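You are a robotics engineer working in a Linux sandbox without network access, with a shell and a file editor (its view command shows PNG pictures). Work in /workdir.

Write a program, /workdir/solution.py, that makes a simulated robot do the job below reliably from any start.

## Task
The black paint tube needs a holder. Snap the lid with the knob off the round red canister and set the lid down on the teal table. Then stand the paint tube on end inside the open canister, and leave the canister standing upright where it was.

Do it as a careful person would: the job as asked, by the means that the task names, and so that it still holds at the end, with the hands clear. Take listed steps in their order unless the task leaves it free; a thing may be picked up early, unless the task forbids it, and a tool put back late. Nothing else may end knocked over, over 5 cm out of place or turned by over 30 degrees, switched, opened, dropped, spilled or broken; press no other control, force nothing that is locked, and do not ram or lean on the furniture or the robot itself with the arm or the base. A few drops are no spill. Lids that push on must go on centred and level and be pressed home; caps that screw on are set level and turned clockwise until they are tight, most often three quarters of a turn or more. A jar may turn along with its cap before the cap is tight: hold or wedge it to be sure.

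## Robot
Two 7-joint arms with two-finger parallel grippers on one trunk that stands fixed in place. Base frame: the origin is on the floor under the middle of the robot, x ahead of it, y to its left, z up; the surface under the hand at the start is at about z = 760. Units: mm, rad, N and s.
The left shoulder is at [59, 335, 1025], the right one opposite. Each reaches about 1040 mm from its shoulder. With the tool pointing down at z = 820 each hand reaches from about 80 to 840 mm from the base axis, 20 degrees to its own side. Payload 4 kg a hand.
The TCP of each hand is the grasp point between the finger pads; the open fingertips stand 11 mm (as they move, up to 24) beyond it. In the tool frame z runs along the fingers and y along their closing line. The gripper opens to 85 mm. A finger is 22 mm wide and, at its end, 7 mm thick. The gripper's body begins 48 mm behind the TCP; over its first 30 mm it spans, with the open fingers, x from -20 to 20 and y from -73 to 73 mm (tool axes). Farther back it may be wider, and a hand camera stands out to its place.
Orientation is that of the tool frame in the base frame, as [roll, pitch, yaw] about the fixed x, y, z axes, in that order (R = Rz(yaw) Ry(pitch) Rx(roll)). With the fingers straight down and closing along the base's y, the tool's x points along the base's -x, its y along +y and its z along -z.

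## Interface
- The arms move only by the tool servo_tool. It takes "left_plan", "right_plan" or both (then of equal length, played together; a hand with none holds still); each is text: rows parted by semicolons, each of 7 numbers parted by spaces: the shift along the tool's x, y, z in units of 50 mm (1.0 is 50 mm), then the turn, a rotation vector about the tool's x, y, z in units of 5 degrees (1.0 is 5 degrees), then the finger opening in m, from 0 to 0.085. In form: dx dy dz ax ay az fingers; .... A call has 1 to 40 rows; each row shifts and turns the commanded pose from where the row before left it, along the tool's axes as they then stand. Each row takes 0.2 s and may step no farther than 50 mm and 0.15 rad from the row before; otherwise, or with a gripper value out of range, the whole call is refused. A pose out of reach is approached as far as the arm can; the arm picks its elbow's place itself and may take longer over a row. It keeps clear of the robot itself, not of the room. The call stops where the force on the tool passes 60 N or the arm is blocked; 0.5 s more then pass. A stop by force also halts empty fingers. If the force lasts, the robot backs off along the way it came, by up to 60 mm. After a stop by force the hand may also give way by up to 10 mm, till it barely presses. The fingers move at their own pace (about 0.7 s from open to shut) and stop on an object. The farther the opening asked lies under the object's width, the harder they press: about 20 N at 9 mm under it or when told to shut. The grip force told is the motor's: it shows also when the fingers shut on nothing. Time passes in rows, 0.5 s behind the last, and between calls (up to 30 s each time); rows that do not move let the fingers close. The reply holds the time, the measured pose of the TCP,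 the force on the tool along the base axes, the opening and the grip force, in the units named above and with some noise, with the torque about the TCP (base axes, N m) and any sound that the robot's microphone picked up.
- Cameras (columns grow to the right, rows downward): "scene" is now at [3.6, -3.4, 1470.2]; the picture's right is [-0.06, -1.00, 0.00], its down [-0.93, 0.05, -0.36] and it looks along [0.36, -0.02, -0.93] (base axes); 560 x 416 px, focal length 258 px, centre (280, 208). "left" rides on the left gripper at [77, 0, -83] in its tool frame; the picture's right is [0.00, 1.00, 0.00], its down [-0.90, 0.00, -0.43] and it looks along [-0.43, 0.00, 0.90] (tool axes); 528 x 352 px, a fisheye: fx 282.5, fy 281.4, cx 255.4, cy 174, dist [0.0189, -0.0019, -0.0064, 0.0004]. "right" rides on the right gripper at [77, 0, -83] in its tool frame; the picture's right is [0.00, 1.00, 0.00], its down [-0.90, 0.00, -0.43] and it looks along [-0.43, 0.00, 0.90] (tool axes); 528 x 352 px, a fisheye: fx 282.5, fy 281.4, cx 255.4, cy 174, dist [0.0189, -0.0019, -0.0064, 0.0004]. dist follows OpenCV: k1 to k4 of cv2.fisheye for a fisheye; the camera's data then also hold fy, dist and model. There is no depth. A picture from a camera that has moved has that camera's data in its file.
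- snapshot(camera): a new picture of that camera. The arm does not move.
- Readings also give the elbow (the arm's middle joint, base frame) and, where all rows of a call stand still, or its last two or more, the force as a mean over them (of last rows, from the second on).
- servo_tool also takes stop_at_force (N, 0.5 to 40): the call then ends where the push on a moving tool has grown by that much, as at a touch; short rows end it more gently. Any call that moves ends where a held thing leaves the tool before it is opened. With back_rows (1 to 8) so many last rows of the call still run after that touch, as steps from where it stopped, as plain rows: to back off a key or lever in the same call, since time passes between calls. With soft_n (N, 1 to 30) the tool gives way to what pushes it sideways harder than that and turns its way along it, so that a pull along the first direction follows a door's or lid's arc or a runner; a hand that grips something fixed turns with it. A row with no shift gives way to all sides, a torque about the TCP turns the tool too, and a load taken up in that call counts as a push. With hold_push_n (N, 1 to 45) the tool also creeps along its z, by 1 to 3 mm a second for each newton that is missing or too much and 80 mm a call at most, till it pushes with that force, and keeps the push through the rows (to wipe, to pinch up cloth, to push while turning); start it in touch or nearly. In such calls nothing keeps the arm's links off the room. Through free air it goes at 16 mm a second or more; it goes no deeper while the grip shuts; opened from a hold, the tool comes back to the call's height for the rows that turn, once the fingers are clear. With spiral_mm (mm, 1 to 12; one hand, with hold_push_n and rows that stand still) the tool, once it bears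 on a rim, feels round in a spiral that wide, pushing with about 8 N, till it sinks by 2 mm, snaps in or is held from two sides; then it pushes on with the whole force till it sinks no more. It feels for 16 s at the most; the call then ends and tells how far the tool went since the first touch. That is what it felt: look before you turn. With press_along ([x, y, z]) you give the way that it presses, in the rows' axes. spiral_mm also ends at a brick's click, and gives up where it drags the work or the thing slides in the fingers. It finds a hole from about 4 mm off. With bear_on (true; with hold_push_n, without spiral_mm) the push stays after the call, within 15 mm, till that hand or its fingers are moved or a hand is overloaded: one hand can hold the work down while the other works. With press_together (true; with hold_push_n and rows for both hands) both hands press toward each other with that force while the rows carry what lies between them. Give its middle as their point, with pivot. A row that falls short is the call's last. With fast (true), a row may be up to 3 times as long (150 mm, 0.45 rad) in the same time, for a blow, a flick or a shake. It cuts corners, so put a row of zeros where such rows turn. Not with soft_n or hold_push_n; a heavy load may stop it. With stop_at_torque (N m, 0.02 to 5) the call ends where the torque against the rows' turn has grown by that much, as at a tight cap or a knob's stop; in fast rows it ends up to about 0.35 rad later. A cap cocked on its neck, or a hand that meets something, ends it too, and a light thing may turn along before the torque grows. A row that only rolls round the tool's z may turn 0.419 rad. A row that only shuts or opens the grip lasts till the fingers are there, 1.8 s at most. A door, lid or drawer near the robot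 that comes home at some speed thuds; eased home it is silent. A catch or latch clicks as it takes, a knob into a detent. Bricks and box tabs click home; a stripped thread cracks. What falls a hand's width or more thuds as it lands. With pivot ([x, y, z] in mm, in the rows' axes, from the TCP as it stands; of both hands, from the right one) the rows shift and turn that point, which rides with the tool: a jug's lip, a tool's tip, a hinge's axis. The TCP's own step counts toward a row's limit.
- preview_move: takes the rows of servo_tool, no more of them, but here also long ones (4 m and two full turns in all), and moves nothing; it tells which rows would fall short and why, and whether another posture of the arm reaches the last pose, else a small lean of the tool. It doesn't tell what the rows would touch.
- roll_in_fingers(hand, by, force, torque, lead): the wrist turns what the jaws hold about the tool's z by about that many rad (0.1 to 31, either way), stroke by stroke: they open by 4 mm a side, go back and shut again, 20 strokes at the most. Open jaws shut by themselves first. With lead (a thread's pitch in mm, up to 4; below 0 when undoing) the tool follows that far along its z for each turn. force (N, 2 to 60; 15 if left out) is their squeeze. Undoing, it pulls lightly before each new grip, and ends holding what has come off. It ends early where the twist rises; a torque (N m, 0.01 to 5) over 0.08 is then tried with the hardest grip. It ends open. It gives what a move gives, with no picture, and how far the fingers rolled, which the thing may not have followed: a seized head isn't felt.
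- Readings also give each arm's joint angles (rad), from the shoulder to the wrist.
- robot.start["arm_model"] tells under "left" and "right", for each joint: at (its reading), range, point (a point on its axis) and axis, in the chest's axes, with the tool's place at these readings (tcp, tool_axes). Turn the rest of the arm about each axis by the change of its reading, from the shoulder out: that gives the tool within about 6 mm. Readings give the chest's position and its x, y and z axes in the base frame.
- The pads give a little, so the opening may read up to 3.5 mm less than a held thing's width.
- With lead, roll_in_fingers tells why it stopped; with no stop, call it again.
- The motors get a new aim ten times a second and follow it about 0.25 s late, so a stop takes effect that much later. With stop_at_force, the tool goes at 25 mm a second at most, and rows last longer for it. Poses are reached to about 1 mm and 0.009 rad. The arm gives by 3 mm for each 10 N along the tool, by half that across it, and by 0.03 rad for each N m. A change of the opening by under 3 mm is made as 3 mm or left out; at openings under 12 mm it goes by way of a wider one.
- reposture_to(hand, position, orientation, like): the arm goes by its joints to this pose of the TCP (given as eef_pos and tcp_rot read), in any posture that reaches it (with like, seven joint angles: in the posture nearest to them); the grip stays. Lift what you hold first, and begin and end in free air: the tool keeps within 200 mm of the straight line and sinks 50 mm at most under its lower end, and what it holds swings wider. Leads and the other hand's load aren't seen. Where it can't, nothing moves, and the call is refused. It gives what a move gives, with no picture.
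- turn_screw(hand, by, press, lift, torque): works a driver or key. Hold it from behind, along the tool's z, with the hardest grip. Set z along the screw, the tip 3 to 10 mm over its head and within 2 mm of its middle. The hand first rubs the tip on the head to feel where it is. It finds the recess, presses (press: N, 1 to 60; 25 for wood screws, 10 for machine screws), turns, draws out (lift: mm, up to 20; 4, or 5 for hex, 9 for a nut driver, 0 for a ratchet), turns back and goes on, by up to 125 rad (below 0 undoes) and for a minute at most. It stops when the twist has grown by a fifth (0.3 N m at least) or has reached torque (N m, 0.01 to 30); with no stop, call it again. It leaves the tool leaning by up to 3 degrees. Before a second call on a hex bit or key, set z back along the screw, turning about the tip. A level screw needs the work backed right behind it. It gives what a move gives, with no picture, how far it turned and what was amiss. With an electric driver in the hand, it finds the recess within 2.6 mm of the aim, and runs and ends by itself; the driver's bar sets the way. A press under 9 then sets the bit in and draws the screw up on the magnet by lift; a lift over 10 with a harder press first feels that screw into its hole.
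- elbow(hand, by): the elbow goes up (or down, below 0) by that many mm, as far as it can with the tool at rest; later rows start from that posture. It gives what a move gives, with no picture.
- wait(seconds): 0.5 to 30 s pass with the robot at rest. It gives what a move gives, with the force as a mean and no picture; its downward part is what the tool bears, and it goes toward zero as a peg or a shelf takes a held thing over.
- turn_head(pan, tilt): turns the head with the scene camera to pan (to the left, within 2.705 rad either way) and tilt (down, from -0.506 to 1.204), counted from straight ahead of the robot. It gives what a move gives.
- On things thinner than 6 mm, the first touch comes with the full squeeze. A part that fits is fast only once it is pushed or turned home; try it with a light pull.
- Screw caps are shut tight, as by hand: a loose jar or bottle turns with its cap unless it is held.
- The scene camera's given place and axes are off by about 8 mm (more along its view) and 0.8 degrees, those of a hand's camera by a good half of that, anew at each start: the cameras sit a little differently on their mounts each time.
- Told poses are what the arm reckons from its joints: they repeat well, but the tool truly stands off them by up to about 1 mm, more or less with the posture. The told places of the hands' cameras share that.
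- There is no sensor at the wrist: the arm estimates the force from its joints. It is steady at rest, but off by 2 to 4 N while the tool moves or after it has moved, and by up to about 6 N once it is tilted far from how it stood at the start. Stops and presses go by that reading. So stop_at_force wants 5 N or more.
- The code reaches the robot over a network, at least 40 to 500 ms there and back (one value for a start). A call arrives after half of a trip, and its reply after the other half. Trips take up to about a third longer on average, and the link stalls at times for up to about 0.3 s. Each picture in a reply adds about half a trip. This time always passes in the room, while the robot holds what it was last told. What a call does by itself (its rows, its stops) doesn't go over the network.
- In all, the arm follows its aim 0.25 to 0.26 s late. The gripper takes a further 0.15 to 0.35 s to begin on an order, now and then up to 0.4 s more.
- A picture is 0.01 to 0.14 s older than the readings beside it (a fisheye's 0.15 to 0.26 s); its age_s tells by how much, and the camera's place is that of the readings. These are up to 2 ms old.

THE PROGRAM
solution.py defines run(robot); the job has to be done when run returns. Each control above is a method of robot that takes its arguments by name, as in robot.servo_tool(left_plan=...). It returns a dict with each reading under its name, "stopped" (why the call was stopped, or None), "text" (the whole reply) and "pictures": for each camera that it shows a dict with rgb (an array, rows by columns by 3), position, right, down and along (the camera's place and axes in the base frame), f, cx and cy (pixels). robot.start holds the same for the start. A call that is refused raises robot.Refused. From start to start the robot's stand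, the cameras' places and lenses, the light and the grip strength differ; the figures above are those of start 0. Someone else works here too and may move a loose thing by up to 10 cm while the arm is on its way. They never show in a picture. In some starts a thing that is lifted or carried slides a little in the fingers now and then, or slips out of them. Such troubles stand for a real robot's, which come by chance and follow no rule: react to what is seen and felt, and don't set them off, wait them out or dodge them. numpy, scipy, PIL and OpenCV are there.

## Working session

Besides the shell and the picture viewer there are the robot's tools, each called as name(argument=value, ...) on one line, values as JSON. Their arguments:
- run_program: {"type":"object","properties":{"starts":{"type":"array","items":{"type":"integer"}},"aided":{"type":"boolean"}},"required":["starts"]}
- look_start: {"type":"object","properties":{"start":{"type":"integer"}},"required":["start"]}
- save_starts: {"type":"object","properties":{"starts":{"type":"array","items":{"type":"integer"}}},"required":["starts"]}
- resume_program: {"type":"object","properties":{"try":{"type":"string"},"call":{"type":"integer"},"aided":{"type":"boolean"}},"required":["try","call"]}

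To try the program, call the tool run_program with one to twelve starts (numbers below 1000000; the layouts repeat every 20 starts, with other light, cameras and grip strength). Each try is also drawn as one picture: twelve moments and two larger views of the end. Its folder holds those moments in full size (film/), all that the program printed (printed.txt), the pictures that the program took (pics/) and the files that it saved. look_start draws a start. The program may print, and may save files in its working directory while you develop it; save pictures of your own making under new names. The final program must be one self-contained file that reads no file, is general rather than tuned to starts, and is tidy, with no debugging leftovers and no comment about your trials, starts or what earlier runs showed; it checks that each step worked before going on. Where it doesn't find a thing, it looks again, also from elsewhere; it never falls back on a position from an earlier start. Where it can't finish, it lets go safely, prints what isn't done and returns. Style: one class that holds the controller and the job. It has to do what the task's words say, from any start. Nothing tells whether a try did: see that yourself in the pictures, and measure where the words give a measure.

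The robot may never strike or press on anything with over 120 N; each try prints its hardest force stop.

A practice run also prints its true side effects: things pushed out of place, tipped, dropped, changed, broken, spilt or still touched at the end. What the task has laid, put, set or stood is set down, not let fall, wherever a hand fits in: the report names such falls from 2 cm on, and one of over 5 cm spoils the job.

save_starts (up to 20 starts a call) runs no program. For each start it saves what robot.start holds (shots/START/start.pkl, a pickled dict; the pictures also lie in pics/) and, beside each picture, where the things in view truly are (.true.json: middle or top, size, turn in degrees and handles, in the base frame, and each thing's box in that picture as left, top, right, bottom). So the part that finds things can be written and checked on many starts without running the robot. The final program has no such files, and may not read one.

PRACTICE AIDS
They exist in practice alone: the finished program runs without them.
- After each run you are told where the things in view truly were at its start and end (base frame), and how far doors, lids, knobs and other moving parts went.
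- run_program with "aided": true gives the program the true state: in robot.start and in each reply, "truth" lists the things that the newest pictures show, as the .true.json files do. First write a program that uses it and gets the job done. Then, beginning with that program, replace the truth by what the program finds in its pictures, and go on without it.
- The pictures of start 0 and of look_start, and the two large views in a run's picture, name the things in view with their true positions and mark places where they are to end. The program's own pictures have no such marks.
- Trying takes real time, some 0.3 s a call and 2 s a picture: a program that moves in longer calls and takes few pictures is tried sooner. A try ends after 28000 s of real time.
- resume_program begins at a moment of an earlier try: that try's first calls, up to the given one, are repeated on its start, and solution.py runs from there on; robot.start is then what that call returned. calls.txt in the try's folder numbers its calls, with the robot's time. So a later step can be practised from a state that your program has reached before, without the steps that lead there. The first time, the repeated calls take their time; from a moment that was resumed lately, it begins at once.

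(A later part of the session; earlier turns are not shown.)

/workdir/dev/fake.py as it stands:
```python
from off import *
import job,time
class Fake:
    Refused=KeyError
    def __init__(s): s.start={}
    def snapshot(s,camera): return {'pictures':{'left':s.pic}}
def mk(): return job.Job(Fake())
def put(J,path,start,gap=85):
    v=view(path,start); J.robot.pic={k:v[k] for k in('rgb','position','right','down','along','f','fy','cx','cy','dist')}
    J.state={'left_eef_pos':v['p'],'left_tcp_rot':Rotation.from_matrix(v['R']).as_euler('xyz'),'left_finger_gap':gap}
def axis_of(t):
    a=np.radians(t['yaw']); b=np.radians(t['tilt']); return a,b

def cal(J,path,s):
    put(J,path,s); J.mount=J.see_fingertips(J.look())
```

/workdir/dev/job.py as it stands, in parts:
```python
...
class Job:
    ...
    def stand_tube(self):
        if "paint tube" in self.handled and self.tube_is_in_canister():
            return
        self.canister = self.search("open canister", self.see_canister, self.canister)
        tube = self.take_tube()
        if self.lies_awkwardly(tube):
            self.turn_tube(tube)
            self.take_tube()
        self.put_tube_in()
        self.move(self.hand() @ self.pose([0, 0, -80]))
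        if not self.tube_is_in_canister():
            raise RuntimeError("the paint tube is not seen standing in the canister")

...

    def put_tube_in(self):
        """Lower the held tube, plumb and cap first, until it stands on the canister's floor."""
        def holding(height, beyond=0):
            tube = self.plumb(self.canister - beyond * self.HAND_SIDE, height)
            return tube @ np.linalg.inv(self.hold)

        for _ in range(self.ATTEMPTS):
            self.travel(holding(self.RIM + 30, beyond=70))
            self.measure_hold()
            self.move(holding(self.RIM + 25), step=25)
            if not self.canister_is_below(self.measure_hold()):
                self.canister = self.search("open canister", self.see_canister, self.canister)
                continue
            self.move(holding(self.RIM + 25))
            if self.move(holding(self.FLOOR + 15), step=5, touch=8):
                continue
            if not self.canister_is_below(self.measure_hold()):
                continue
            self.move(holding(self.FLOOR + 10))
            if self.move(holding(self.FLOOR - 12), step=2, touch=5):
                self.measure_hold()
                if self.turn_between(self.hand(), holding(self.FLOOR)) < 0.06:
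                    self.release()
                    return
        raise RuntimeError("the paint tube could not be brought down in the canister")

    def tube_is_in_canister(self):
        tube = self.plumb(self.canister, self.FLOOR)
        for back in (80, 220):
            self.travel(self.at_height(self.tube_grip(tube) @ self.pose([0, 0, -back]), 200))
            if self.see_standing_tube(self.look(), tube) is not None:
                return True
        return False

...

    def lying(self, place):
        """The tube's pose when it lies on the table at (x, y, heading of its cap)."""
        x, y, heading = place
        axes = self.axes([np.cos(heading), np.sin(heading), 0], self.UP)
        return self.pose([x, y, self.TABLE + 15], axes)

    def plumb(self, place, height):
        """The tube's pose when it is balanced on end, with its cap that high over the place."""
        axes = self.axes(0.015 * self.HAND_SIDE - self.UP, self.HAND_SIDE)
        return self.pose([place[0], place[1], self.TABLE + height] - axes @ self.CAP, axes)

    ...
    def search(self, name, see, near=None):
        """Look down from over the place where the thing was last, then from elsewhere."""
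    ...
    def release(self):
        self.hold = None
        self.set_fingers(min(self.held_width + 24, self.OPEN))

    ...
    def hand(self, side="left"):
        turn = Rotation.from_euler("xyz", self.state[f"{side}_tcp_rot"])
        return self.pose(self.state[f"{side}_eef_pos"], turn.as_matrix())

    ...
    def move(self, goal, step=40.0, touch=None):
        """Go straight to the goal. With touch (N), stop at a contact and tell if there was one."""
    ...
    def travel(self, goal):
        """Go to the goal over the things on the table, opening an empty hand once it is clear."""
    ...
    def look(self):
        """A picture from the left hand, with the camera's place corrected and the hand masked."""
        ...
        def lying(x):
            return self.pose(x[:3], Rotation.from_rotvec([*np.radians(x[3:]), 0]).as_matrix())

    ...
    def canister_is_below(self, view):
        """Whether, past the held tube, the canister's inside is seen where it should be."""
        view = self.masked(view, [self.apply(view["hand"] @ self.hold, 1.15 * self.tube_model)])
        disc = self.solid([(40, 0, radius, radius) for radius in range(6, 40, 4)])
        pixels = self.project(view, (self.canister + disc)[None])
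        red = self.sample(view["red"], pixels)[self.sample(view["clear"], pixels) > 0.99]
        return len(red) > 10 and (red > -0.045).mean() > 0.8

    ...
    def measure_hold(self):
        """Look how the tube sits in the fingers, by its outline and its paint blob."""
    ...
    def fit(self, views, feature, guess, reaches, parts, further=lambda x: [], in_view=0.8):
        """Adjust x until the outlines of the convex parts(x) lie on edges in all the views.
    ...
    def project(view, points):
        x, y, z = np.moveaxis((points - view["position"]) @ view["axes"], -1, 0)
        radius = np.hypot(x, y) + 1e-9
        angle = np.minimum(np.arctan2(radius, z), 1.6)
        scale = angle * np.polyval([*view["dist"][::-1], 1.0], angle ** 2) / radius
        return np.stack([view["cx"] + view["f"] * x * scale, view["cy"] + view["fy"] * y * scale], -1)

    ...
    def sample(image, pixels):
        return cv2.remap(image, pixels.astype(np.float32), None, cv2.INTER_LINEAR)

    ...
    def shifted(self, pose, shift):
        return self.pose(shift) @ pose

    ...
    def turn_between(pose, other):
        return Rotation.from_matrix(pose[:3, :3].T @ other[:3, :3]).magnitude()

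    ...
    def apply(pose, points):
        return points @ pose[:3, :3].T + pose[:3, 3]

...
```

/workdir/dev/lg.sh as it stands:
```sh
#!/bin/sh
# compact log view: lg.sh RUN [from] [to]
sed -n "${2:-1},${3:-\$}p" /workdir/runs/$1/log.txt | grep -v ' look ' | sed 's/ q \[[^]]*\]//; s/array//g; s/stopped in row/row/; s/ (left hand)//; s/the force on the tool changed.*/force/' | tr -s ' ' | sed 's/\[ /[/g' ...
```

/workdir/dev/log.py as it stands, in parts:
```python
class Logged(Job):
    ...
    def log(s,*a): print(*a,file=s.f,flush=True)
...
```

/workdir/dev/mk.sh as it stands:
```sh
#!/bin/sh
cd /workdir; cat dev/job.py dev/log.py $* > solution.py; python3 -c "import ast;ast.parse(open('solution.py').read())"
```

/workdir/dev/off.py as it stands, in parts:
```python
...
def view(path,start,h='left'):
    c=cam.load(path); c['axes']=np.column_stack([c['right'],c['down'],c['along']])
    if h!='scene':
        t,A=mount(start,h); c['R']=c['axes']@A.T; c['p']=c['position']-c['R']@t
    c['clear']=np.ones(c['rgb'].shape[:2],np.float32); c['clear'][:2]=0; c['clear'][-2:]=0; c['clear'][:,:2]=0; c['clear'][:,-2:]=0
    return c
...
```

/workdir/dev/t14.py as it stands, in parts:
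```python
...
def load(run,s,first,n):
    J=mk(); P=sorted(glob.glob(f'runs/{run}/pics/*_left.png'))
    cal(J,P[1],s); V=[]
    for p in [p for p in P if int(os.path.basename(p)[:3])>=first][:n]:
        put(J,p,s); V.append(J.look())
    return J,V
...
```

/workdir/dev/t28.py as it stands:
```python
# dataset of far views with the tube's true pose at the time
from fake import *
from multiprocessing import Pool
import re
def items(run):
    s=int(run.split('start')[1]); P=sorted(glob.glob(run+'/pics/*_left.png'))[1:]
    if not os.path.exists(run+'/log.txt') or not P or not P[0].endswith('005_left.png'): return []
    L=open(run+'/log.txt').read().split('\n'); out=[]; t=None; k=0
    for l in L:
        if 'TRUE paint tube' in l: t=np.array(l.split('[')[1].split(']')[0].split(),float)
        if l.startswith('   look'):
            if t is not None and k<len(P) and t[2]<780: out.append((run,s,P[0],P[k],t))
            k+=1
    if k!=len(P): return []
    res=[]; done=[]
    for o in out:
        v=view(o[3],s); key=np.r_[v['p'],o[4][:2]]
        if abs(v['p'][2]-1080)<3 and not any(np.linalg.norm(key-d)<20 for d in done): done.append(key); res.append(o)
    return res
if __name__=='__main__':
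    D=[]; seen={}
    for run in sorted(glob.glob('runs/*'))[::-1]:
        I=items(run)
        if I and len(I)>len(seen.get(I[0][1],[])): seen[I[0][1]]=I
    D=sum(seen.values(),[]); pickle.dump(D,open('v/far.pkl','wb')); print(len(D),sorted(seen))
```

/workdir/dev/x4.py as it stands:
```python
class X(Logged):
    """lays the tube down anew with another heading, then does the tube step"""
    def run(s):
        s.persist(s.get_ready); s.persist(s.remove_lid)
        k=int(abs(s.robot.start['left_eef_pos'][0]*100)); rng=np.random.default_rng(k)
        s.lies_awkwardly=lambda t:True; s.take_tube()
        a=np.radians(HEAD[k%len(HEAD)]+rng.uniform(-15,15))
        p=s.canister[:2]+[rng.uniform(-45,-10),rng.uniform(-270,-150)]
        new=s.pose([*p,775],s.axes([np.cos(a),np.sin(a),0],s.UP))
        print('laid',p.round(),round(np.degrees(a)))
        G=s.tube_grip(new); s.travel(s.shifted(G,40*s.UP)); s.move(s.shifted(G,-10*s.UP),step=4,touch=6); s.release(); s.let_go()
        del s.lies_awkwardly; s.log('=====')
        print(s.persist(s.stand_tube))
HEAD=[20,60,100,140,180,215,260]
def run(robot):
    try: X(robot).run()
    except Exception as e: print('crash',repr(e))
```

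```bash
cd /workdir; sed -e 's/if abs(v\[.p.\]\[2\]-1080)<3 and not/if v["p"][2]<900 and np.linalg.norm(v["p"][:2]-o[4][:2])<50 and o[4][3]<20 and not/' -e 's#v/far.pkl#v/near.pkl#' dev/t28.py > dev/t33.py; python3 dev/t33.py; cat > dev/t34.py <<'EOF'
from fake import *
from multiprocessing import Pool
KS=(0,2,3.5,5)
def one(o):
    run,s,p0,p,t=o; J=mk(); cal(J,p0,s)
    if J.mount is None: J.mount=np.eye(4)
    h=view(p,s)['p'][2]-760; kind='far' if h>300 else 'hover' if h>60 else 'grip'
    put(J,p,s,60 if kind=='grip' else 85); V=J.look(); a=np.radians(t[4]+180); L=J.lying([*t[:2],a])
    px=J.project(V,J.apply(L,J.tube_model)); vis=J.sample(V['clear'],px[None]).mean()
    if (vis<.95 and kind=='far') or t[3]>20: return None
    out=[]
    for k in KS:
        W=dict(V,dark=V['dark']+k*np.minimum(V['red'],.03)); res=[]
        for f,off in((0,-5),(0,5),(np.pi,0)):
            x,tr=J.fit([W],'dark',(*(t[:2]+off*np.array([1,.5])),a+f),(12,6,3,3),lambda x:[J.apply(J.lying(x),J.tube_model)])
            d=(x[:2]-t[:2]); res.append((tr,d@L[:2,2],d@L[:2,1]))
        w=min(res[:2]); out.append((*w,w[0]-res[2][0]))
    return kind,p[5:-9],np.array(out)
R=[r for r in Pool(2).map(one,pickle.load(open('v/far.pkl','rb'))+pickle.load(open('v/near.pkl','rb'))) if r]
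np.set_printoptions(precision=2)
for kind in('far','hover','grip'):
    A=np.array([r[2] for r in R if r[0]==kind]); print(kind,len(A))
    for i,k in enumerate(KS):
        print('  k',k,'trust',np.percentile(A[:,i,0],[0,5,50]),'ax',np.percentile(A[:,i,1],[0,5,50,95,100]).round(1),'side',np.percentile(A[:,i,2],[0,5,50,95,100]).round(1),'margin',np.percentile(A[:,i,3],[0,5,50]))
EOF
time python3 dev/t34.py
```

```text
73 [13, 18, 19, 20, 21, 22, 23, 24, 26, 27, 28, 29, 30, 32, 33, 34, 35, 36, 37, 38, 39, 40, 41, 42, 43, 44, 45]
far 94
  k 0 trust [0.52 0.69 0.8 ] ax [-4.4 -2.7  0.6  4.7  9.6] side [-14.9  -8.3  -1.2   2.4   4.3] margin [-0.13  0.03  0.11]
  k 2 trust [0.57 0.69 0.82] ax [-4.3 -2.6  0.7  4.8  9.7] side [-12.9  -5.5  -1.    2.3   4.5] margin [0.02 0.03 0.08]
  k 3.5 trust [0.61 0.76 0.83] ax [-4.2 -2.6  0.7  4.7  9.7] side [-6.6 -4.1 -1.   2.3  4.6] margin [-0.01  0.01  0.08]
  k 5 trust [0.58 0.78 0.83] ax [-4.1 -2.6  0.8  4.7  9.8] side [-5.9 -4.  -1.   2.3  4.6] margin [-0.02  0.01  0.07]
hover 38
  k 0 trust [0.58 0.86 0.94] ax [-2.4 -2.1 -0.4  2.1  5.4] side [-3.4 -2.9 -0.4  1.2  1.7] margin [0.03 0.23 0.34]
  k 2 trust [0.58 0.84 0.94] ax [-2.2 -2.1 -0.3  2.2  5.5] side [-3.4 -2.9 -0.4  1.2  1.7] margin [-0.01  0.22  0.32]
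  k 3.5 trust [0.59 0.84 0.94] ax [-2.2 -2.1 -0.3  2.2  5.5] side [-3.5 -2.9 -0.4  1.2  1.7] margin [-0.03  0.21  0.33]
  k 5 trust [0.59 0.82 0.93] ax [-2.1 -2.1 -0.2  2.3  5.6] side [-3.5 -2.9 -0.4  1.2  1.6] margin [-0.05  0.21  0.31]
grip 35
  k 0 trust [0.65 0.68 0.9 ] ax [-1.9 -1.7 -0.3  1.1  1.8] side [-3.4 -2.6 -0.4  0.9  1.1] margin [0.19 0.22 0.34]
  k 2 trust [0.67 0.69 0.91] ax [-1.8 -1.7 -0.2  1.1  1.9] side [-3.3 -2.6 -0.4  0.9  1.1] margin [0.2  0.22 0.33]
  k 3.5 trust [0.51 0.66 0.91] ax [-4.7 -1.7 -0.4  1.1  1.2] side [-3.3 -2.6 -0.4  0.9  1.1] margin [0.07 0.24 0.32]
  k 5 trust [0.35 0.61 0.91] ax [-40.6  -2.6  -0.3   1.2   1.3] side [-3.3 -2.6 -0.4  0.9  1.1] margin [-0.27  0.18  0.33]
real	0m33.647s
user	0m59.848s
sys	0m0.972s
```

```bash
cd /workdir; sh dev/mk.sh dev/x4.py
```

```text
(no output)
```

run_program(starts=[43,45,46,47,48], aided=true)

```text
start 43: the program ran to its end; ended at 199 s after 107 calls; force stops 0; side effects: none; picture: runs/039_start43/film.png
truly, at the start (base frame, mm): canister middle [320.0, 110.0, 800.0], turned 90.0 degrees; paint tube middle [279.0, -140.0, 775.0], turned 160.0 degrees; box lid middle [520.0, 350.0, 857.0], turned 102.0 degrees; craft kit in cellophane middle [485.0, -81.0, 765.0], turned 66.0 degrees; lid middle [320.0, 110.0, 848.0], turned 90.0 degrees; gift box middle [520.0, 350.0, 808.0], turned 102.0 degrees; stapler arm middle [319.0, 331.0, 801.0], turned to -0.0 degrees (shut 0.0, open 9.0); craft kit in cellophane middle [504.0, -208.0, 768.0], turned 68.0 degrees; stapler middle [320.0, 330.0, 776.0], turned 110.0 degrees; craft kit in cellophane middle [641.0, -127.0, 771.0], turned 66.0 degrees; disc sander plug middle [382.0, 600.0, 845.0], turned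 90.0 degrees; craft kit in cellophane middle [627.0, -270.0, 773.0], turned 75.0 degrees; disc sander cord middle [543.0, 572.0, 768.0]
truly, at the end (base frame, mm): canister middle [320.0, 108.0, 800.0], turned 90.0 degrees; paint tube middle [317.0, 110.0, 833.0], turned -121.0 degrees; oval tin top [320.0, 108.0, 764.0], turned 90.0 degrees; stapler arm middle [319.0, 331.0, 801.0], turned to -0.0 degrees (shut 0.0, open 9.0); lid middle [492.0, 164.0, 782.0], turned 90.0 degrees; stapler middle [320.0, 330.0, 776.0], turned 110.0 degrees; box lid middle [520.0, 350.0, 857.0], turned 102.0 degrees; gift box middle [520.0, 350.0, 808.0], turned 102.0 degrees; paper gift bag middle [412.0, -514.0, 874.0]; paper gift bag middle [508.0, -506.0, 874.0]; paper gift bag middle [434.0, -647.0, 874.0]; paper gift bag middle [587.0, -508.0, 874.0]; paper gift bag middle [508.0, -639.0, 874.0]; craft kit in cellophane middle [485.0, -81.0, 765.0], turned 66.0 degrees; paper gift bag middle [583.0, -643.0, 874.0]; paper gift bag middle [657.0, -502.0, 874.0]
truly, parts that move: stapler arm turns from 0 (shut) to 9 (open) degrees: -0 at the start, -0 to -0 on the way, -0 at the end
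laid [284. -52.] 245
True

start 45: the program ran to its end; ended at 226 s after 107 calls; force stops 0; side effects: none; picture: runs/039_start45/film.png
truly, at the start (base frame, mm): canister middle [420.0, 110.0, 800.0], turned 90.0 degrees; paint tube middle [379.0, -140.0, 775.0], turned 160.0 degrees; lid middle [420.0, 110.0, 848.0], turned 90.0 degrees; box lid middle [620.0, 350.0, 857.0], turned 102.0 degrees; stapler arm middle [420.0, 331.0, 801.0], turned to -0.0 degrees (shut 0.0, open 9.0); stapler middle [420.0, 330.0, 776.0], turned 110.0 degrees; gift box middle [620.0, 350.0, 808.0], turned 102.0 degrees; craft kit in cellophane middle [585.0, -81.0, 765.0], turned 66.0 degrees; craft kit in cellophane middle [604.0, -208.0, 768.0], turned 68.0 degrees; disc sander plug middle [482.0, 600.0, 845.0], turned 90.0 degrees; disc sander cord middle [643.0, 572.0, 768.0]
truly, at the end (base frame, mm): canister middle [420.0, 110.0, 800.0], turned 91.0 degrees; paint tube middle [417.0, 112.0, 833.0], turned -120.0 degrees; oval tin top [420.0, 110.0, 764.0], turned 91.0 degrees; stapler arm middle [420.0, 331.0, 801.0], turned to -0.0 degrees (shut 0.0, open 9.0); lid middle [594.0, 159.0, 782.0], turned 91.0 degrees; stapler middle [420.0, 330.0, 776.0], turned 110.0 degrees; box lid middle [620.0, 350.0, 857.0], turned 102.0 degrees; gift box middle [620.0, 350.0, 808.0], turned 102.0 degrees; paper gift bag middle [511.0, -514.0, 874.0]; craft kit in cellophane middle [585.0, -81.0, 765.0], turned 66.0 degrees; paper gift bag middle [608.0, -507.0, 874.0]; paper gift bag middle [534.0, -648.0, 874.0]; disc sander plug middle [482.0, 600.0, 845.0], turned 90.0 degrees; paper gift bag middle [608.0, -640.0, 874.0]
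truly, parts that move: stapler arm turns from 0 (shut) to 9 (open) degrees: -0 at the start, -0 to -0 on the way, -0 at the end
laid [383. -46.] 154
True

start 46: the program ran to its end; ended at 176 s after 86 calls; force stops 0; side effects: none; picture: runs/039_start46/film.png
truly, at the start (base frame, mm): canister middle [370.0, 110.0, 800.0], turned 90.0 degrees; paint tube middle [329.0, -140.0, 775.0], turned 160.0 degrees; box lid middle [570.0, 350.0, 857.0], turned 102.0 degrees; stapler arm middle [369.0, 331.0, 801.0], turned to -0.0 degrees (shut 0.0, open 9.0); gift box middle [570.0, 350.0, 808.0], turned 102.0 degrees; lid middle [370.0, 110.0, 848.0], turned 90.0 degrees; stapler middle [370.0, 330.0, 776.0], turned 110.0 degrees; craft kit in cellophane middle [535.0, -81.0, 765.0], turned 66.0 degrees; disc sander plug middle [432.0, 600.0, 845.0], turned 90.0 degrees; craft kit in cellophane middle [554.0, -208.0, 768.0], turned 68.0 degrees; disc sander cord middle [593.0, 572.0, 768.0]; craft kit in cellophane middle [691.0, -127.0, 771.0], turned 66.0 degrees; paper gift bag middle [462.0, -514.0, 874.0]
truly, at the end (base frame, mm): canister middle [370.0, 109.0, 800.0], turned 90.0 degrees; paint tube middle [369.0, 113.0, 833.0], turned -119.0 degrees; oval tin top [370.0, 109.0, 764.0], turned 90.0 degrees; stapler arm middle [369.0, 331.0, 801.0], turned to -0.0 degrees (shut 0.0, open 9.0); lid middle [550.0, 160.0, 782.0], turned 91.0 degrees; stapler middle [370.0, 330.0, 776.0], turned 110.0 degrees; box lid middle [570.0, 350.0, 857.0], turned 102.0 degrees; gift box middle [570.0, 350.0, 808.0], turned 102.0 degrees; paper gift bag middle [462.0, -514.0, 874.0]; paper gift bag middle [558.0, -506.0, 874.0]; paper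 gift bag middle [484.0, -647.0, 874.0]; craft kit in cellophane middle [535.0, -81.0, 765.0], turned 66.0 degrees; paper gift bag middle [558.0, -639.0, 874.0]; paper gift bag middle [637.0, -508.0, 874.0]; disc sander plug middle [432.0, 600.0, 845.0], turned 90.0 degrees
truly, parts that move: stapler arm turns from 0 (shut) to 9 (open) degrees: -0 at the start, -0 to -0 on the way, -0 at the end
laid [331. -91.] 227
True

start 47: the program ran to its end; ended at 189 s after 107 calls; force stops 0; side effects: none; picture: runs/039_start47/film.png
truly, at the start (base frame, mm): canister middle [320.0, 110.0, 800.0], turned 90.0 degrees; paint tube middle [279.0, -140.0, 775.0], turned 160.0 degrees; box lid middle [520.0, 350.0, 857.0], turned 102.0 degrees; gift box middle [520.0, 350.0, 808.0], turned 102.0 degrees; stapler arm middle [319.0, 331.0, 801.0], turned to -0.0 degrees (shut 0.0, open 9.0); lid middle [320.0, 110.0, 848.0], turned 90.0 degrees; craft kit in cellophane middle [485.0, -81.0, 765.0], turned 66.0 degrees; stapler middle [320.0, 330.0, 776.0], turned 110.0 degrees; craft kit in cellophane middle [504.0, -208.0, 768.0], turned 68.0 degrees; craft kit in cellophane middle [641.0, -127.0, 771.0], turned 66.0 degrees; disc sander plug middle [382.0, 600.0, 845.0], turned 90.0 degrees; craft kit in cellophane middle [627.0, -270.0, 773.0], turned 75.0 degrees; disc sander cord middle [543.0, 572.0, 768.0]; paper gift bag middle [508.0, -506.0, 874.0]; paper gift bag middle [412.0, -514.0, 874.0]; paper gift bag middle [587.0, -508.0, 874.0]
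truly, at the end (base frame, mm): canister middle [320.0, 110.0, 800.0], turned 90.0 degrees; paint tube middle [321.0, 112.0, 833.0], turned -118.0 degrees; oval tin top [320.0, 110.0, 764.0], turned 90.0 degrees; stapler arm middle [319.0, 331.0, 801.0], turned to -0.0 degrees (shut 0.0, open 9.0); lid middle [496.0, 164.0, 782.0], turned 90.0 degrees; stapler middle [320.0, 330.0, 776.0], turned 110.0 degrees; box lid middle [520.0, 350.0, 857.0], turned 102.0 degrees; gift box middle [520.0, 350.0, 808.0], turned 102.0 degrees; paper gift bag middle [412.0, -514.0, 874.0]; paper gift bag middle [508.0, -506.0, 874.0]; paper gift bag middle [434.0, -647.0, 874.0]; paper gift bag middle [587.0, -508.0, 874.0]; paper gift bag middle [508.0, -639.0, 874.0]; craft kit in cellophane middle [485.0, -81.0, 765.0], turned 66.0 degrees; disc sander plug middle [382.0, 600.0, 845.0], turned 90.0 degrees; paper gift bag middle [583.0, -643.0, 874.0]
truly, parts that move: stapler arm turns from 0 (shut) to 9 (open) degrees: -0 at the start, -0 to -0 on the way, -0 at the end
laid [ 299. -161.] 58
True

start 48: the program ran to its end; ended at 199 s after 110 calls; force stops 0; side effects: none; picture: runs/039_start48/film.png
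truly, at the start (base frame, mm): canister middle [370.0, 60.0, 800.0], turned 90.0 degrees; paint tube middle [329.0, -190.0, 775.0], turned 160.0 degrees; lid middle [370.0, 60.0, 848.0], turned 90.0 degrees; box lid middle [570.0, 300.0, 857.0], turned 102.0 degrees; stapler arm middle [369.0, 281.0, 801.0], turned to -0.0 degrees (shut 0.0, open 9.0); stapler middle [370.0, 280.0, 776.0], turned 110.0 degrees; gift box middle [570.0, 300.0, 808.0], turned 102.0 degrees; craft kit in cellophane middle [535.0, -131.0, 765.0], turned 66.0 degrees; craft kit in cellophane middle [554.0, -258.0, 768.0], turned 68.0 degrees; paper gift bag middle [462.0, -564.0, 874.0]
truly, at the end (base frame, mm): canister middle [370.0, 58.0, 800.0], turned 90.0 degrees; paint tube middle [371.0, 58.0, 833.0], turned -119.0 degrees; oval tin top [370.0, 58.0, 764.0], turned 90.0 degrees; stapler arm middle [369.0, 281.0, 801.0], turned to -0.0 degrees (shut 0.0, open 9.0); lid middle [547.0, 108.0, 782.0], turned 90.0 degrees; stapler middle [370.0, 280.0, 776.0], turned 110.0 degrees; box lid middle [570.0, 300.0, 857.0], turned 102.0 degrees; gift box middle [570.0, 300.0, 808.0], turned 102.0 degrees; paper gift bag middle [462.0, -564.0, 874.0]; paper gift bag middle [558.0, -556.0, 874.0]; craft kit in cellophane middle [536.0, -131.0, 765.0], turned 67.0 degrees; paper gift bag middle [484.0, -697.0, 874.0]; disc sander plug middle [432.0, 550.0, 845.0], turned 90.0 degrees; paper gift bag middle [637.0, -558.0, 874.0]; paper gift bag middle [558.0, -689.0, 874.0]
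truly, parts that move: stapler arm turns from 0 (shut) to 9 (open) degrees: -0 at the start, -0 to -0 on the way, -0 at the end
laid [ 349. -170.] 204
Setback: it found no way there; nothing moved
True
```

```bash
cd /workdir; n=$(grep -n 'LETGO' runs/039_start48/log.txt | tail -1 | cut -d: -f1); sed -n "$((n-14)),$((n+16))p" runs/039_start48/log.txt | cut -c1-170; grep -n -i 'refus' runs/039_start48/calls.txt | cut -c1-300
```

```text
t=68.0 play [ 374.8 -158.9  950.8] [-0.0, -0.0, -1.0] gap 35.6 q [ 0.6  0.9 -1.   1.1  0.7  1.5 -1.9] 
      TRUE paint tube [ 350. -170.  942.    1.   24.]
t=69.4 play [ 374.  -159.2  824. ] [0.0, -0.0, -1.0] gap 35.6 q [ 0.6  1.  -0.9  1.3  0.8  1.2 -2. ] 
      TRUE paint tube [ 349. -170.  815.    1.   24.]
t=72.5 play [ 374.8 -159.2  786.5] [-0.0, 0.0, -1.0] gap 35.6 q [ 0.6  1.1 -0.9  1.3  0.9  1.1 -2. ] ['stopped in row 12 (left hand): the force on the tool changed by as 
      TRUE paint tube [ 350. -170.  778.    1.   25.]
t=75.1 play [ 374.8 -159.2  786.5] [-0.0, 0.0, -1.0] gap 60.3 q [ 0.6  1.1 -0.9  1.3  0.9  1.1 -2. ] 
      TRUE paint tube [ 350. -171.  777.    1.   25.]
LETGO
t=76.7 play [ 373.6 -159.   970.3] [0.0, -0.0, -1.0] gap 60.3 q [ 0.6  0.9 -1.   1.1  0.7  1.5 -1.9] 
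=====
t=77.5 play [ 373.4 -159.5 1010. ] [0.0, -0.0, -1.0] gap 60.3 q [ 0.6  0.9 -1.   1.   0.7  1.6 -1.8] 
t=79.0 play [ 374.  -159.5 1009.5] [0.0, -0.0, -1.0] gap 85.3 q [ 0.6  0.9 -1.   1.   0.7  1.6 -1.8] 
t=79.0 repo [ 374.  -159.5 1009.5] [0.0, -0.0, -1.0] gap 85.3 q [ 0.6  0.9 -1.   1.   0.7  1.6 -1.8] 
LETGO
t=90.2 repo [ 391.2  138.5 1010.2] [-0.23, -0.87, -0.44] gap 85.3 q [-0.9  1.  -1.3  1.9 -0.2  0.9  1.8] 
t=91.2 play [391.1 138.2 960.1] [-0.24, -0.87, -0.43] gap 85.3 q [-0.9  1.1 -1.2  1.9 -0.2  0.9  1.8] 
   look 11 cal [-1.4  3.4  2.7]
   see_standing_tube None
t=93.0 play [423.9 261.5 960.1] [-0.23, -0.87, -0.44] gap 85.3 q [-1.1  1.1 -1.2  1.7 -0.1  1.2  1.9] 
   look 12 cal [-1.4  3.4  2.7]
   see_standing_tube None
t=94.5 play [ 423.3  261.4 1009.5] [-0.23, -0.87, -0.44] gap 85.3 q [-1.1  1.  -1.2  1.7 -0.1  1.3  1.8] 
t=98.0 repo [ 369.8   58.6 1080.4] [-0.0, 0.0, -1.0] gap 85.3 q [ 0.   0.4 -1.1  1.4  0.4  1.5  2.1] 
   look 13 cal [-1.4  3.4  2.7]
   see_canister [369.3  56.5 760. ]
t=99.5 repo [ 349.8  100.4 1079.7] [-0.0, -0.0, -1.0] gap 85.3 q [-0.2  0.3 -1.1  1.6  0.3  1.4  2.2] 
   look 14 cal [-1.4  3.4  2.7]
   see_lying_tube None
t=103.3 repo [ 350.1 -120.4 1079.6] [0.0, 0.0, -1.0] gap 85.3 q [ 0.6  0.8 -1.1  1.   0.7  1.7  1.7] 
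   look 15 cal [-1.4  3.4  2.7]
```

```bash
cd /workdir; python3 - <<'EOF'
s=open('dev/job.py').read()
def rep(a,b,n=1):
    global s
    assert s.count(a)==n,(a,s.count(a))
    s=s.replace(a,b)
i=s.index('    def put_tube_in'); j=s.index('    def tube_is_in_canister')
s=s[:i]+'''    def put_tube_in(self):
        """Lower the held tube, plumb and cap first, until it stands on the canister's floor."""
        for _ in range(self.ATTEMPTS):
            if not self.enter_canister():
                self.find_canister()
                continue
            self.move(self.holding_tube(self.FLOOR + 10))
            if self.move(self.holding_tube(self.FLOOR - 12), step=2, touch=5):
                self.measure_hold()
                if self.turn_between(self.hand(), self.holding_tube(self.FLOOR)) < 0.06:
                    self.release()
                    return
        raise RuntimeError("the paint tube could not be brought down in the canister")

    def enter_canister(self):
        """Bring the held tube's cap into the canister; tell whether the canister was there."""
        self.travel(self.holding_tube(self.RIM + 30, beyond=70))
        self.measure_hold()
        self.move(self.holding_tube(self.RIM + 25), step=25)
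        if not self.canister_is_below(self.measure_hold()):
            return False
        self.move(self.holding_tube(self.RIM + 25))
        touched = self.move(self.holding_tube(self.FLOOR + 15), step=5, touch=8)
        return not touched and self.canister_is_below(self.measure_hold())

    def find_canister(self):
        self.canister = self.search("open canister", self.see_canister, self.canister)

'''+s[j:]
rep('''            return
        self.canister = self.search("open canister", self.see_canister, self.canister)
''','''            return
        self.find_canister()
''')
rep('''    def lying(self, place):''','''    def holding_tube(self, height, beyond=0):
        """The hand's pose that has the held tube plumb over the canister, or that far beyond."""
        tube = self.plumb(self.canister - beyond * self.HAND_SIDE, height)
        return tube @ np.linalg.inv(self.hold)

    def lying(self, place):''')
open('dev/job.py','w').write(s)
EOF
cat > dev/x8.py <<'EOF'
class X(Logged):
    """wrong beliefs, as if things had been moved after the last look"""
    def __init__(s,robot):
        super().__init__(robot); s.rng=np.random.default_rng(int(abs(robot.start['left_eef_pos'][0]*100))); s.done=set()
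    def off(s,k,lo,hi):
        if k in s.done: return np.zeros(3)
        s.done.add(k); a=s.rng.uniform(0,6.28); d=s.rng.uniform(lo,hi)*np.array([np.cos(a),np.sin(a),0]); print(k,d.round()); s.log('OFF',k,d); return d
    def take_lid(s,lid): super().take_lid(s.shifted(lid,s.off('lid',10,100)))
    def home_in(s,name,*a):
        r=super().home_in(name,*a)
        return s.shifted(r,s.off('tube',10,60)) if name=='paint tube' else r
    def put_tube_in(s):
        s.canister=s.canister+s.off('can',15,70); super().put_tube_in()
def run(robot):
    try: X(robot).run()
    except Exception as e: print('crash',repr(e))
EOF
sh dev/mk.sh dev/x8.py
```

```text
(no output)
```

run_program(starts=[49,50,51,52,53,54], aided=true)

```text
start 49: the program ran to its end; ended at 133 s after 99 calls; force stops 0; side effects: none; picture: runs/040_start49/film.png
truly, at the start (base frame, mm): canister middle [420.0, 110.0, 800.0], turned 90.0 degrees; paint tube middle [379.0, -140.0, 775.0], turned 160.0 degrees; lid middle [420.0, 110.0, 848.0], turned 90.0 degrees; stapler arm middle [420.0, 331.0, 801.0], turned to -0.0 degrees (shut 0.0, open 9.0); stapler middle [420.0, 330.0, 776.0], turned 110.0 degrees; box lid middle [620.0, 350.0, 857.0], turned 102.0 degrees; craft kit in cellophane middle [585.0, -81.0, 765.0], turned 66.0 degrees; craft kit in cellophane middle [604.0, -208.0, 768.0], turned 68.0 degrees; gift box middle [620.0, 350.0, 808.0], turned 102.0 degrees
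truly, at the end (base frame, mm): canister middle [420.0, 110.0, 800.0], turned 90.0 degrees; paint tube middle [423.0, 110.0, 833.0], turned -111.0 degrees; oval tin top [420.0, 110.0, 764.0], turned 90.0 degrees; stapler arm middle [420.0, 331.0, 801.0], turned to -0.0 degrees (shut 0.0, open 9.0); lid middle [596.0, 160.0, 782.0], turned 90.0 degrees; stapler middle [420.0, 330.0, 776.0], turned 110.0 degrees; box lid middle [620.0, 350.0, 857.0], turned 102.0 degrees; gift box middle [620.0, 350.0, 808.0], turned 102.0 degrees; paper gift bag middle [511.0, -514.0, 874.0]; craft kit in cellophane middle [585.0, -81.0, 765.0], turned 66.0 degrees; paper gift bag middle [608.0, -507.0, 874.0]; paper gift bag middle [534.0, -648.0, 874.0]; paper gift bag middle [608.0, -640.0, 874.0]
truly, parts that move: stapler arm turns from 0 (shut) to 9 (open) degrees: -0 at the start, -0 to -0 on the way, -0 at the end
lid [-44.   9.   0.]
Setback: the lid is not between the fingers
tube [-12.  18.   0.]
Setback: the paint tube is not between the fingers
can [-21. -23.   0.]
Done: the lid lies on the table and the paint tube stands in the canister.

start 50: the program ran to its end; ended at 148 s after 96 calls; force stops 0; side effects: none; picture: runs/040_start50/film.png
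truly, at the start (base frame, mm): canister middle [370.0, 110.0, 800.0], turned 90.0 degrees; paint tube middle [329.0, -140.0, 775.0], turned 160.0 degrees; oval tin top [370.0, 110.0, 764.0], turned 90.0 degrees; box lid middle [570.0, 350.0, 857.0], turned 102.0 degrees; craft kit in cellophane middle [535.0, -81.0, 765.0], turned 66.0 degrees; craft kit in cellophane middle [554.0, -208.0, 768.0], turned 68.0 degrees; lid middle [370.0, 110.0, 848.0], turned 90.0 degrees; stapler arm middle [369.0, 331.0, 801.0], turned to -0.0 degrees (shut 0.0, open 9.0); gift box middle [570.0, 350.0, 808.0], turned 102.0 degrees; craft kit in cellophane middle [691.0, -127.0, 771.0], turned 66.0 degrees; stapler middle [370.0, 330.0, 776.0], turned 110.0 degrees; craft kit in cellophane middle [677.0, -270.0, 773.0], turned 75.0 degrees; paper gift bag middle [558.0, -506.0, 874.0]; paper gift bag middle [462.0, -514.0, 874.0]; paper gift bag middle [637.0, -508.0, 874.0]; disc sander plug middle [432.0, 600.0, 845.0], turned 90.0 degrees
truly, at the end (base frame, mm): canister middle [370.0, 109.0, 800.0], turned 90.0 degrees; paint tube middle [367.0, 110.0, 833.0], turned -123.0 degrees; oval tin top [370.0, 109.0, 764.0], turned 90.0 degrees; stapler arm middle [369.0, 331.0, 801.0], turned to -0.0 degrees (shut 0.0, open 9.0); lid middle [541.0, 164.0, 782.0], turned 90.0 degrees; stapler middle [370.0, 330.0, 776.0], turned 110.0 degrees; box lid middle [570.0, 350.0, 857.0], turned 102.0 degrees; gift box middle [570.0, 350.0, 808.0], turned 102.0 degrees; paper gift bag middle [462.0, -514.0, 874.0]; paper gift bag middle [558.0, -506.0, 874.0]; paper gift bag middle [484.0, -647.0, 874.0]; craft kit in cellophane middle [535.0, -81.0, 765.0], turned 66.0 degrees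; paper gift bag middle [558.0, -639.0, 874.0]; paper gift bag middle [637.0, -508.0, 874.0]; disc sander plug middle [432.0, 600.0, 845.0], turned 90.0 degrees
truly, parts that move: stapler arm turns from 0 (shut) to 9 (open) degrees: -0 at the start, -0 to -0 on the way, -0 at the end
lid [84. 31.  0.]
Setback: the lid is not between the fingers
tube [ -6. -17.   0.]
Setback: the paint tube is not between the fingers
can [-19.  44.   0.]
Done: the lid lies on the table and the paint tube stands in the canister.

start 51: the program ran to its end; ended at 156 s after 94 calls; force stops 0; side effects: none; picture: runs/040_start51/film.png
truly, at the start (base frame, mm): canister middle [320.0, 110.0, 800.0], turned 90.0 degrees; paint tube middle [279.0, -140.0, 775.0], turned 160.0 degrees; box lid middle [520.0, 350.0, 857.0], turned 102.0 degrees; gift box middle [520.0, 350.0, 808.0], turned 102.0 degrees; lid middle [320.0, 110.0, 848.0], turned 90.0 degrees; stapler arm middle [319.0, 331.0, 801.0], turned to -0.0 degrees (shut 0.0, open 9.0); stapler middle [320.0, 330.0, 776.0], turned 110.0 degrees; craft kit in cellophane middle [485.0, -81.0, 765.0], turned 66.0 degrees; craft kit in cellophane middle [504.0, -208.0, 768.0], turned 68.0 degrees; disc sander plug middle [382.0, 600.0, 845.0], turned 90.0 degrees; craft kit in cellophane middle [641.0, -127.0, 771.0], turned 66.0 degrees; disc sander cord middle [543.0, 572.0, 768.0]; paper gift bag middle [508.0, -506.0, 874.0]; craft kit in cellophane middle [627.0, -270.0, 773.0], turned 75.0 degrees; paper gift bag middle [412.0, -514.0, 874.0]
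truly, at the end (base frame, mm): canister middle [320.0, 109.0, 800.0], turned 90.0 degrees; paint tube middle [319.0, 112.0, 833.0], turned -118.0 degrees; oval tin top [320.0, 109.0, 764.0], turned 90.0 degrees; stapler arm middle [319.0, 331.0, 801.0], turned to -0.0 degrees (shut 0.0, open 9.0); lid middle [492.0, 155.0, 782.0], turned 90.0 degrees; stapler middle [320.0, 330.0, 776.0], turned 110.0 degrees; box lid middle [520.0, 350.0, 857.0], turned 102.0 degrees; gift box middle [520.0, 350.0, 808.0], turned 102.0 degrees; paper gift bag middle [412.0, -514.0, 874.0]; paper gift bag middle [508.0, -506.0, 874.0]; paper gift bag middle [434.0, -647.0, 874.0]; paper gift bag middle [587.0, -508.0, 874.0]; craft kit in cellophane middle [485.0, -81.0, 765.0], turned 66.0 degrees; paper gift bag middle [508.0, -639.0, 874.0]; disc sander plug middle [382.0, 600.0, 845.0], turned 90.0 degrees; paper gift bag middle [583.0, -643.0, 874.0]
truly, parts that move: stapler arm turns from 0 (shut) to 9 (open) degrees: -0 at the start, -0 to -0 on the way, -0 at the end
lid [-86.  24.   0.]
Setback: the lid is not between the fingers
tube [-3. 60.  0.]
Setback: the paint tube is not between the fingers
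can [-45.  -3.   0.]
Done: the lid lies on the table and the paint tube stands in the canister.

start 52: the program ran to its end; ended at 137 s after 98 calls; force stops 0; side effects: none; picture: runs/040_start52/film.png
truly, at the start (base frame, mm): canister middle [420.0, 110.0, 800.0], turned 90.0 degrees; paint tube middle [379.0, -140.0, 775.0], turned 160.0 degrees; box lid middle [620.0, 350.0, 857.0], turned 102.0 degrees; stapler arm middle [420.0, 331.0, 801.0], turned to -0.0 degrees (shut 0.0, open 9.0); lid middle [420.0, 110.0, 848.0], turned 90.0 degrees; stapler middle [420.0, 330.0, 776.0], turned 110.0 degrees; gift box middle [620.0, 350.0, 808.0], turned 102.0 degrees; craft kit in cellophane middle [585.0, -81.0, 765.0], turned 66.0 degrees; craft kit in cellophane middle [604.0, -208.0, 768.0], turned 68.0 degrees; disc sander plug middle [482.0, 600.0, 845.0], turned 90.0 degrees; craft kit in cellophane middle [741.0, -127.0, 771.0], turned 66.0 degrees
truly, at the end (base frame, mm): canister middle [420.0, 109.0, 800.0], turned 90.0 degrees; paint tube middle [420.0, 111.0, 833.0], turned -119.0 degrees; oval tin top [420.0, 109.0, 764.0], turned 90.0 degrees; stapler arm middle [420.0, 331.0, 801.0], turned to -0.0 degrees (shut 0.0, open 9.0); lid middle [596.0, 159.0, 782.0], turned 90.0 degrees; stapler middle [420.0, 330.0, 776.0], turned 110.0 degrees; box lid middle [620.0, 350.0, 857.0], turned 102.0 degrees; gift box middle [620.0, 350.0, 808.0], turned 102.0 degrees; paper gift bag middle [511.0, -514.0, 874.0]; craft kit in cellophane middle [585.0, -81.0, 765.0], turned 66.0 degrees; paper gift bag middle [608.0, -507.0, 874.0]; paper gift bag middle [534.0, -648.0, 874.0]; paper gift bag middle [608.0, -640.0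, 874.0]
truly, parts that move: stapler arm turns from 0 (shut) to 9 (open) degrees: -0 at the start, -0 to -0 on the way, -0 at the end
lid [76. 58.  0.]
Setback: the lid is not between the fingers
tube [30.  8.  0.]
Setback: the paint tube is not between the fingers
can [-60.  -1.   0.]
Done: the lid lies on the table and the paint tube stands in the canister.

start 53: the program ran to its end; ended at 150 s after 91 calls; force stops 0; side effects: none; picture: runs/040_start53/film.png
truly, at the start (base frame, mm): canister middle [370.0, 110.0, 800.0], turned 90.0 degrees; paint tube middle [329.0, -140.0, 775.0], turned 160.0 degrees; box lid middle [570.0, 350.0, 857.0], turned 102.0 degrees; lid middle [370.0, 110.0, 848.0], turned 90.0 degrees; stapler arm middle [369.0, 331.0, 801.0], turned to -0.0 degrees (shut 0.0, open 9.0); gift box middle [570.0, 350.0, 808.0], turned 102.0 degrees; craft kit in cellophane middle [535.0, -81.0, 765.0], turned 66.0 degrees; stapler middle [370.0, 330.0, 776.0], turned 110.0 degrees; disc sander plug middle [432.0, 600.0, 845.0], turned 90.0 degrees; craft kit in cellophane middle [554.0, -208.0, 768.0], turned 68.0 degrees; disc sander cord middle [593.0, 572.0, 768.0]; craft kit in cellophane middle [691.0, -127.0, 771.0], turned 66.0 degrees
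truly, at the end (base frame, mm): canister middle [369.0, 109.0, 800.0], turned 90.0 degrees; paint tube middle [370.0, 111.0, 833.0], turned -116.0 degrees; oval tin top [369.0, 109.0, 764.0], turned 90.0 degrees; stapler arm middle [369.0, 331.0, 801.0], turned to -0.0 degrees (shut 0.0, open 9.0); lid middle [541.0, 160.0, 782.0], turned 90.0 degrees; stapler middle [370.0, 330.0, 776.0], turned 110.0 degrees; box lid middle [570.0, 350.0, 857.0], turned 102.0 degrees; gift box middle [570.0, 350.0, 808.0], turned 102.0 degrees; paper gift bag middle [462.0, -514.0, 874.0]; paper gift bag middle [558.0, -506.0, 874.0]; paper gift bag middle [484.0, -647.0, 874.0]; craft kit in cellophane middle [535.0, -81.0, 765.0], turned 66.0 degrees; paper gift bag middle [558.0, -639.0, 874.0]; paper gift bag middle [637.0, -508.0, 874.0]; disc sander plug middle [432.0, 600.0, 845.0], turned 90.0 degrees
truly, parts that move: stapler arm turns from 0 (shut) to 9 (open) degrees: -0 at the start, -0 to -0 on the way, -0 at the end
lid [25. 89.  0.]
Setback: the lid is not between the fingers
tube [ -3. -26.   0.]
Setback: the fingers met something on their way down
can [ -5. -54.   0.]
Done: the lid lies on the table and the paint tube stands in the canister.

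start 54: the program ran to its end; ended at 139 s after 91 calls; force stops 0; side effects: none; picture: runs/040_start54/film.png
truly, at the start (base frame, mm): canister middle [320.0, 110.0, 800.0], turned 90.0 degrees; paint tube middle [279.0, -140.0, 775.0], turned 160.0 degrees; box lid middle [520.0, 350.0, 857.0], turned 102.0 degrees; craft kit in cellophane middle [485.0, -81.0, 765.0], turned 66.0 degrees; gift box middle [520.0, 350.0, 808.0], turned 102.0 degrees; craft kit in cellophane middle [504.0, -208.0, 768.0], turned 68.0 degrees; stapler arm middle [319.0, 331.0, 801.0], turned to -0.0 degrees (shut 0.0, open 9.0); lid middle [320.0, 110.0, 848.0], turned 90.0 degrees; stapler middle [320.0, 330.0, 776.0], turned 110.0 degrees; craft kit in cellophane middle [641.0, -127.0, 771.0], turned 66.0 degrees; disc sander plug middle [382.0, 600.0, 845.0], turned 90.0 degrees; craft kit in cellophane middle [627.0, -270.0, 773.0], turned 75.0 degrees; disc sander cord middle [543.0, 572.0, 768.0]; paper gift bag middle [508.0, -506.0, 874.0]; paper gift bag middle [412.0, -514.0, 874.0]; paper gift bag middle [587.0, -508.0, 874.0]
truly, at the end (base frame, mm): canister middle [320.0, 109.0, 800.0], turned 90.0 degrees; paint tube middle [320.0, 112.0, 833.0], turned -120.0 degrees; oval tin top [320.0, 109.0, 764.0], turned 90.0 degrees; stapler arm middle [319.0, 331.0, 801.0], turned to -0.0 degrees (shut 0.0, open 9.0); lid middle [492.0, 156.0, 782.0], turned 90.0 degrees; stapler middle [320.0, 330.0, 776.0], turned 110.0 degrees; box lid middle [520.0, 350.0, 857.0], turned 102.0 degrees; gift box middle [520.0, 350.0, 808.0], turned 102.0 degrees; paper gift bag middle [412.0, -514.0, 874.0]; paper gift bag middle [508.0, -506.0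, 874.0]; paper gift bag middle [434.0, -647.0, 874.0]; paper gift bag middle [587.0, -508.0, 874.0]; paper gift bag middle [508.0, -639.0, 874.0]; craft kit in cellophane middle [485.0, -81.0, 765.0], turned 66.0 degrees; disc sander plug middle [382.0, 600.0, 845.0], turned 90.0 degrees; paper gift bag middle [583.0, -643.0, 874.0]
truly, parts that move: stapler arm turns from 0 (shut) to 9 (open) degrees: -0 at the start, -0 to -0 on the way, -0 at the end
lid [91. -3.  0.]
Setback: the lid is not between the fingers
tube [37. 30.  0.]
Setback: the fingers met something on their way down
can [-40.  38.   0.]
Done: the lid lies on the table and the paint tube stands in the canister.
```

```bash
cd /workdir; for r in runs/04*/ runs/039*/ runs/038*/; do grep 'TRUE canister' $r/log.txt | awk -v r=$r '{gsub(/[\[\]]/," "); if($5>m)m=$5; if($6>t)t=$6} END{printf "%s z%s t%s; ", substr(r,6,11), m, t}'; done; echo; sh dev/lg.sh 040_start52 | sed -n 30,62p
```

```text
040_start49 z800. t; 040_start50 z800. t; 040_start51 z800. t; 040_start52 z800. t; 040_start53 z800. t; 040_start54 z800. t; 039_start43 z800. t; 039_start45 z800. t; 039_start46 z800. t; 039_start47 z800. t; 039_start48 z800. t; 038_start40 z800. t; 038_start41 z800. t; 038_start42 z800. t; 038_start43 z800. t; 038_start44 z800. t; 038_start45 z800. t; 
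 take [419.8 109.5 875. ] yaw 0 crowd 0.723 ontable False
t=31.0 play [419.5 110.2 920.6] [-0.0, -0.0, -1.0] gap 50.4 
t=33.6 play [419.6 109.1 874.4] [-0.0, 0.0, -1.0] gap 50.4 
t=35.8 play [419.8 109. 876.4] [0.0, 0.0, -1.0] gap 20.3 
 TRUE canister [420. 109. 800. 0. 90.]
 TRUE lid [420. 109. 848. 0. 90.]
t=37.2 play [419.4 108.8 906.2] [0.0, 0.0, -1.0] gap 20.3 ['heard: pop']
 TRUE lid [420. 109. 878. 0. 90.]
t=38.8 play [520.7 138.5 907.5] [0.0, 0.0, -1.0] gap 20.3 
 TRUE lid [521. 138. 879. 0. 90.]
t=43.7 play [596. 159. 834.4] [0.0, 0.0, -1.0] gap 20.3 
 TRUE lid [596. 159. 806. 0. 90.]
t=46.6 play [595.9 159.7 810.5] [0.01, -0.0, -1.0] gap 20.3 ['row 11: force
 TRUE lid [596. 159. 782. 0. 90.]
t=49.5 play [596. 159.7 810.6] [0.01, -0.0, -1.0] gap 44.1 
t=51.1 play [595.8 159.2 950.5] [0.01, -0.0, -1.0] gap 44.1 
t=52.4 play [595.6 160.5 948.9] [0.01, -0.0, -1.0] gap 85.0 
t=53.4 play [595.8 160.4 889.4] [0.0, 0.0, -1.0] gap 85.0 
 see_level_lid (([595.8, 159.2, 760. ]), ([0. , 0. , 57.3]), 0.0)
t=55.2 play [596.1 160.3 1009.7] [0.0, 0.0, -1.0] gap 85.0 
t=56.9 repo [417.7 109.7 1080.6] [0.01, 0.0, -1.0] gap 85.0 
 see_canister [416.3 107.4 760. ]
t=58.5 repo [349.2 99.9 1080.1] [0.0, -0.0, -1.0] gap 85.0 
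 see_lying_tube (([378.4, -140.4, 775. ]), ([53.8, -19.6, 0. ]), -20.0)
t=62.7 repo [378.2 -140.1 1080.4] [0.0, 0.0, -1.0] gap 85.0 
 see_lying_tube (([378. , -140.2, 775. ]), ([53.7, -20. , 0. ]), -20.4)
t=65.7 play [346.4 -129.3 949.5] [0.39, -0.15, -0.91] gap 85.0 
t=66.9 play [347.3 -129. 867.5] [0.4, -0.14, -0.91] gap 85.0 
 see_lying_tube (([378.6, -139.5, 775. ]), ([53.7, -19.9, 0. ]), -20.3)
OFF tube [30.3 8.2 0. ]
t=68.8 play [378.4 -119.2 832.3] [0.4, -0.14, -0.91] gap 60.5 
t=71.2 play [378.3 -119.6 787.3] [0.4, -0.15, -0.91] gap 60.5 
 TRUE paint tube [381. -134. 775. 1. 157.]
```

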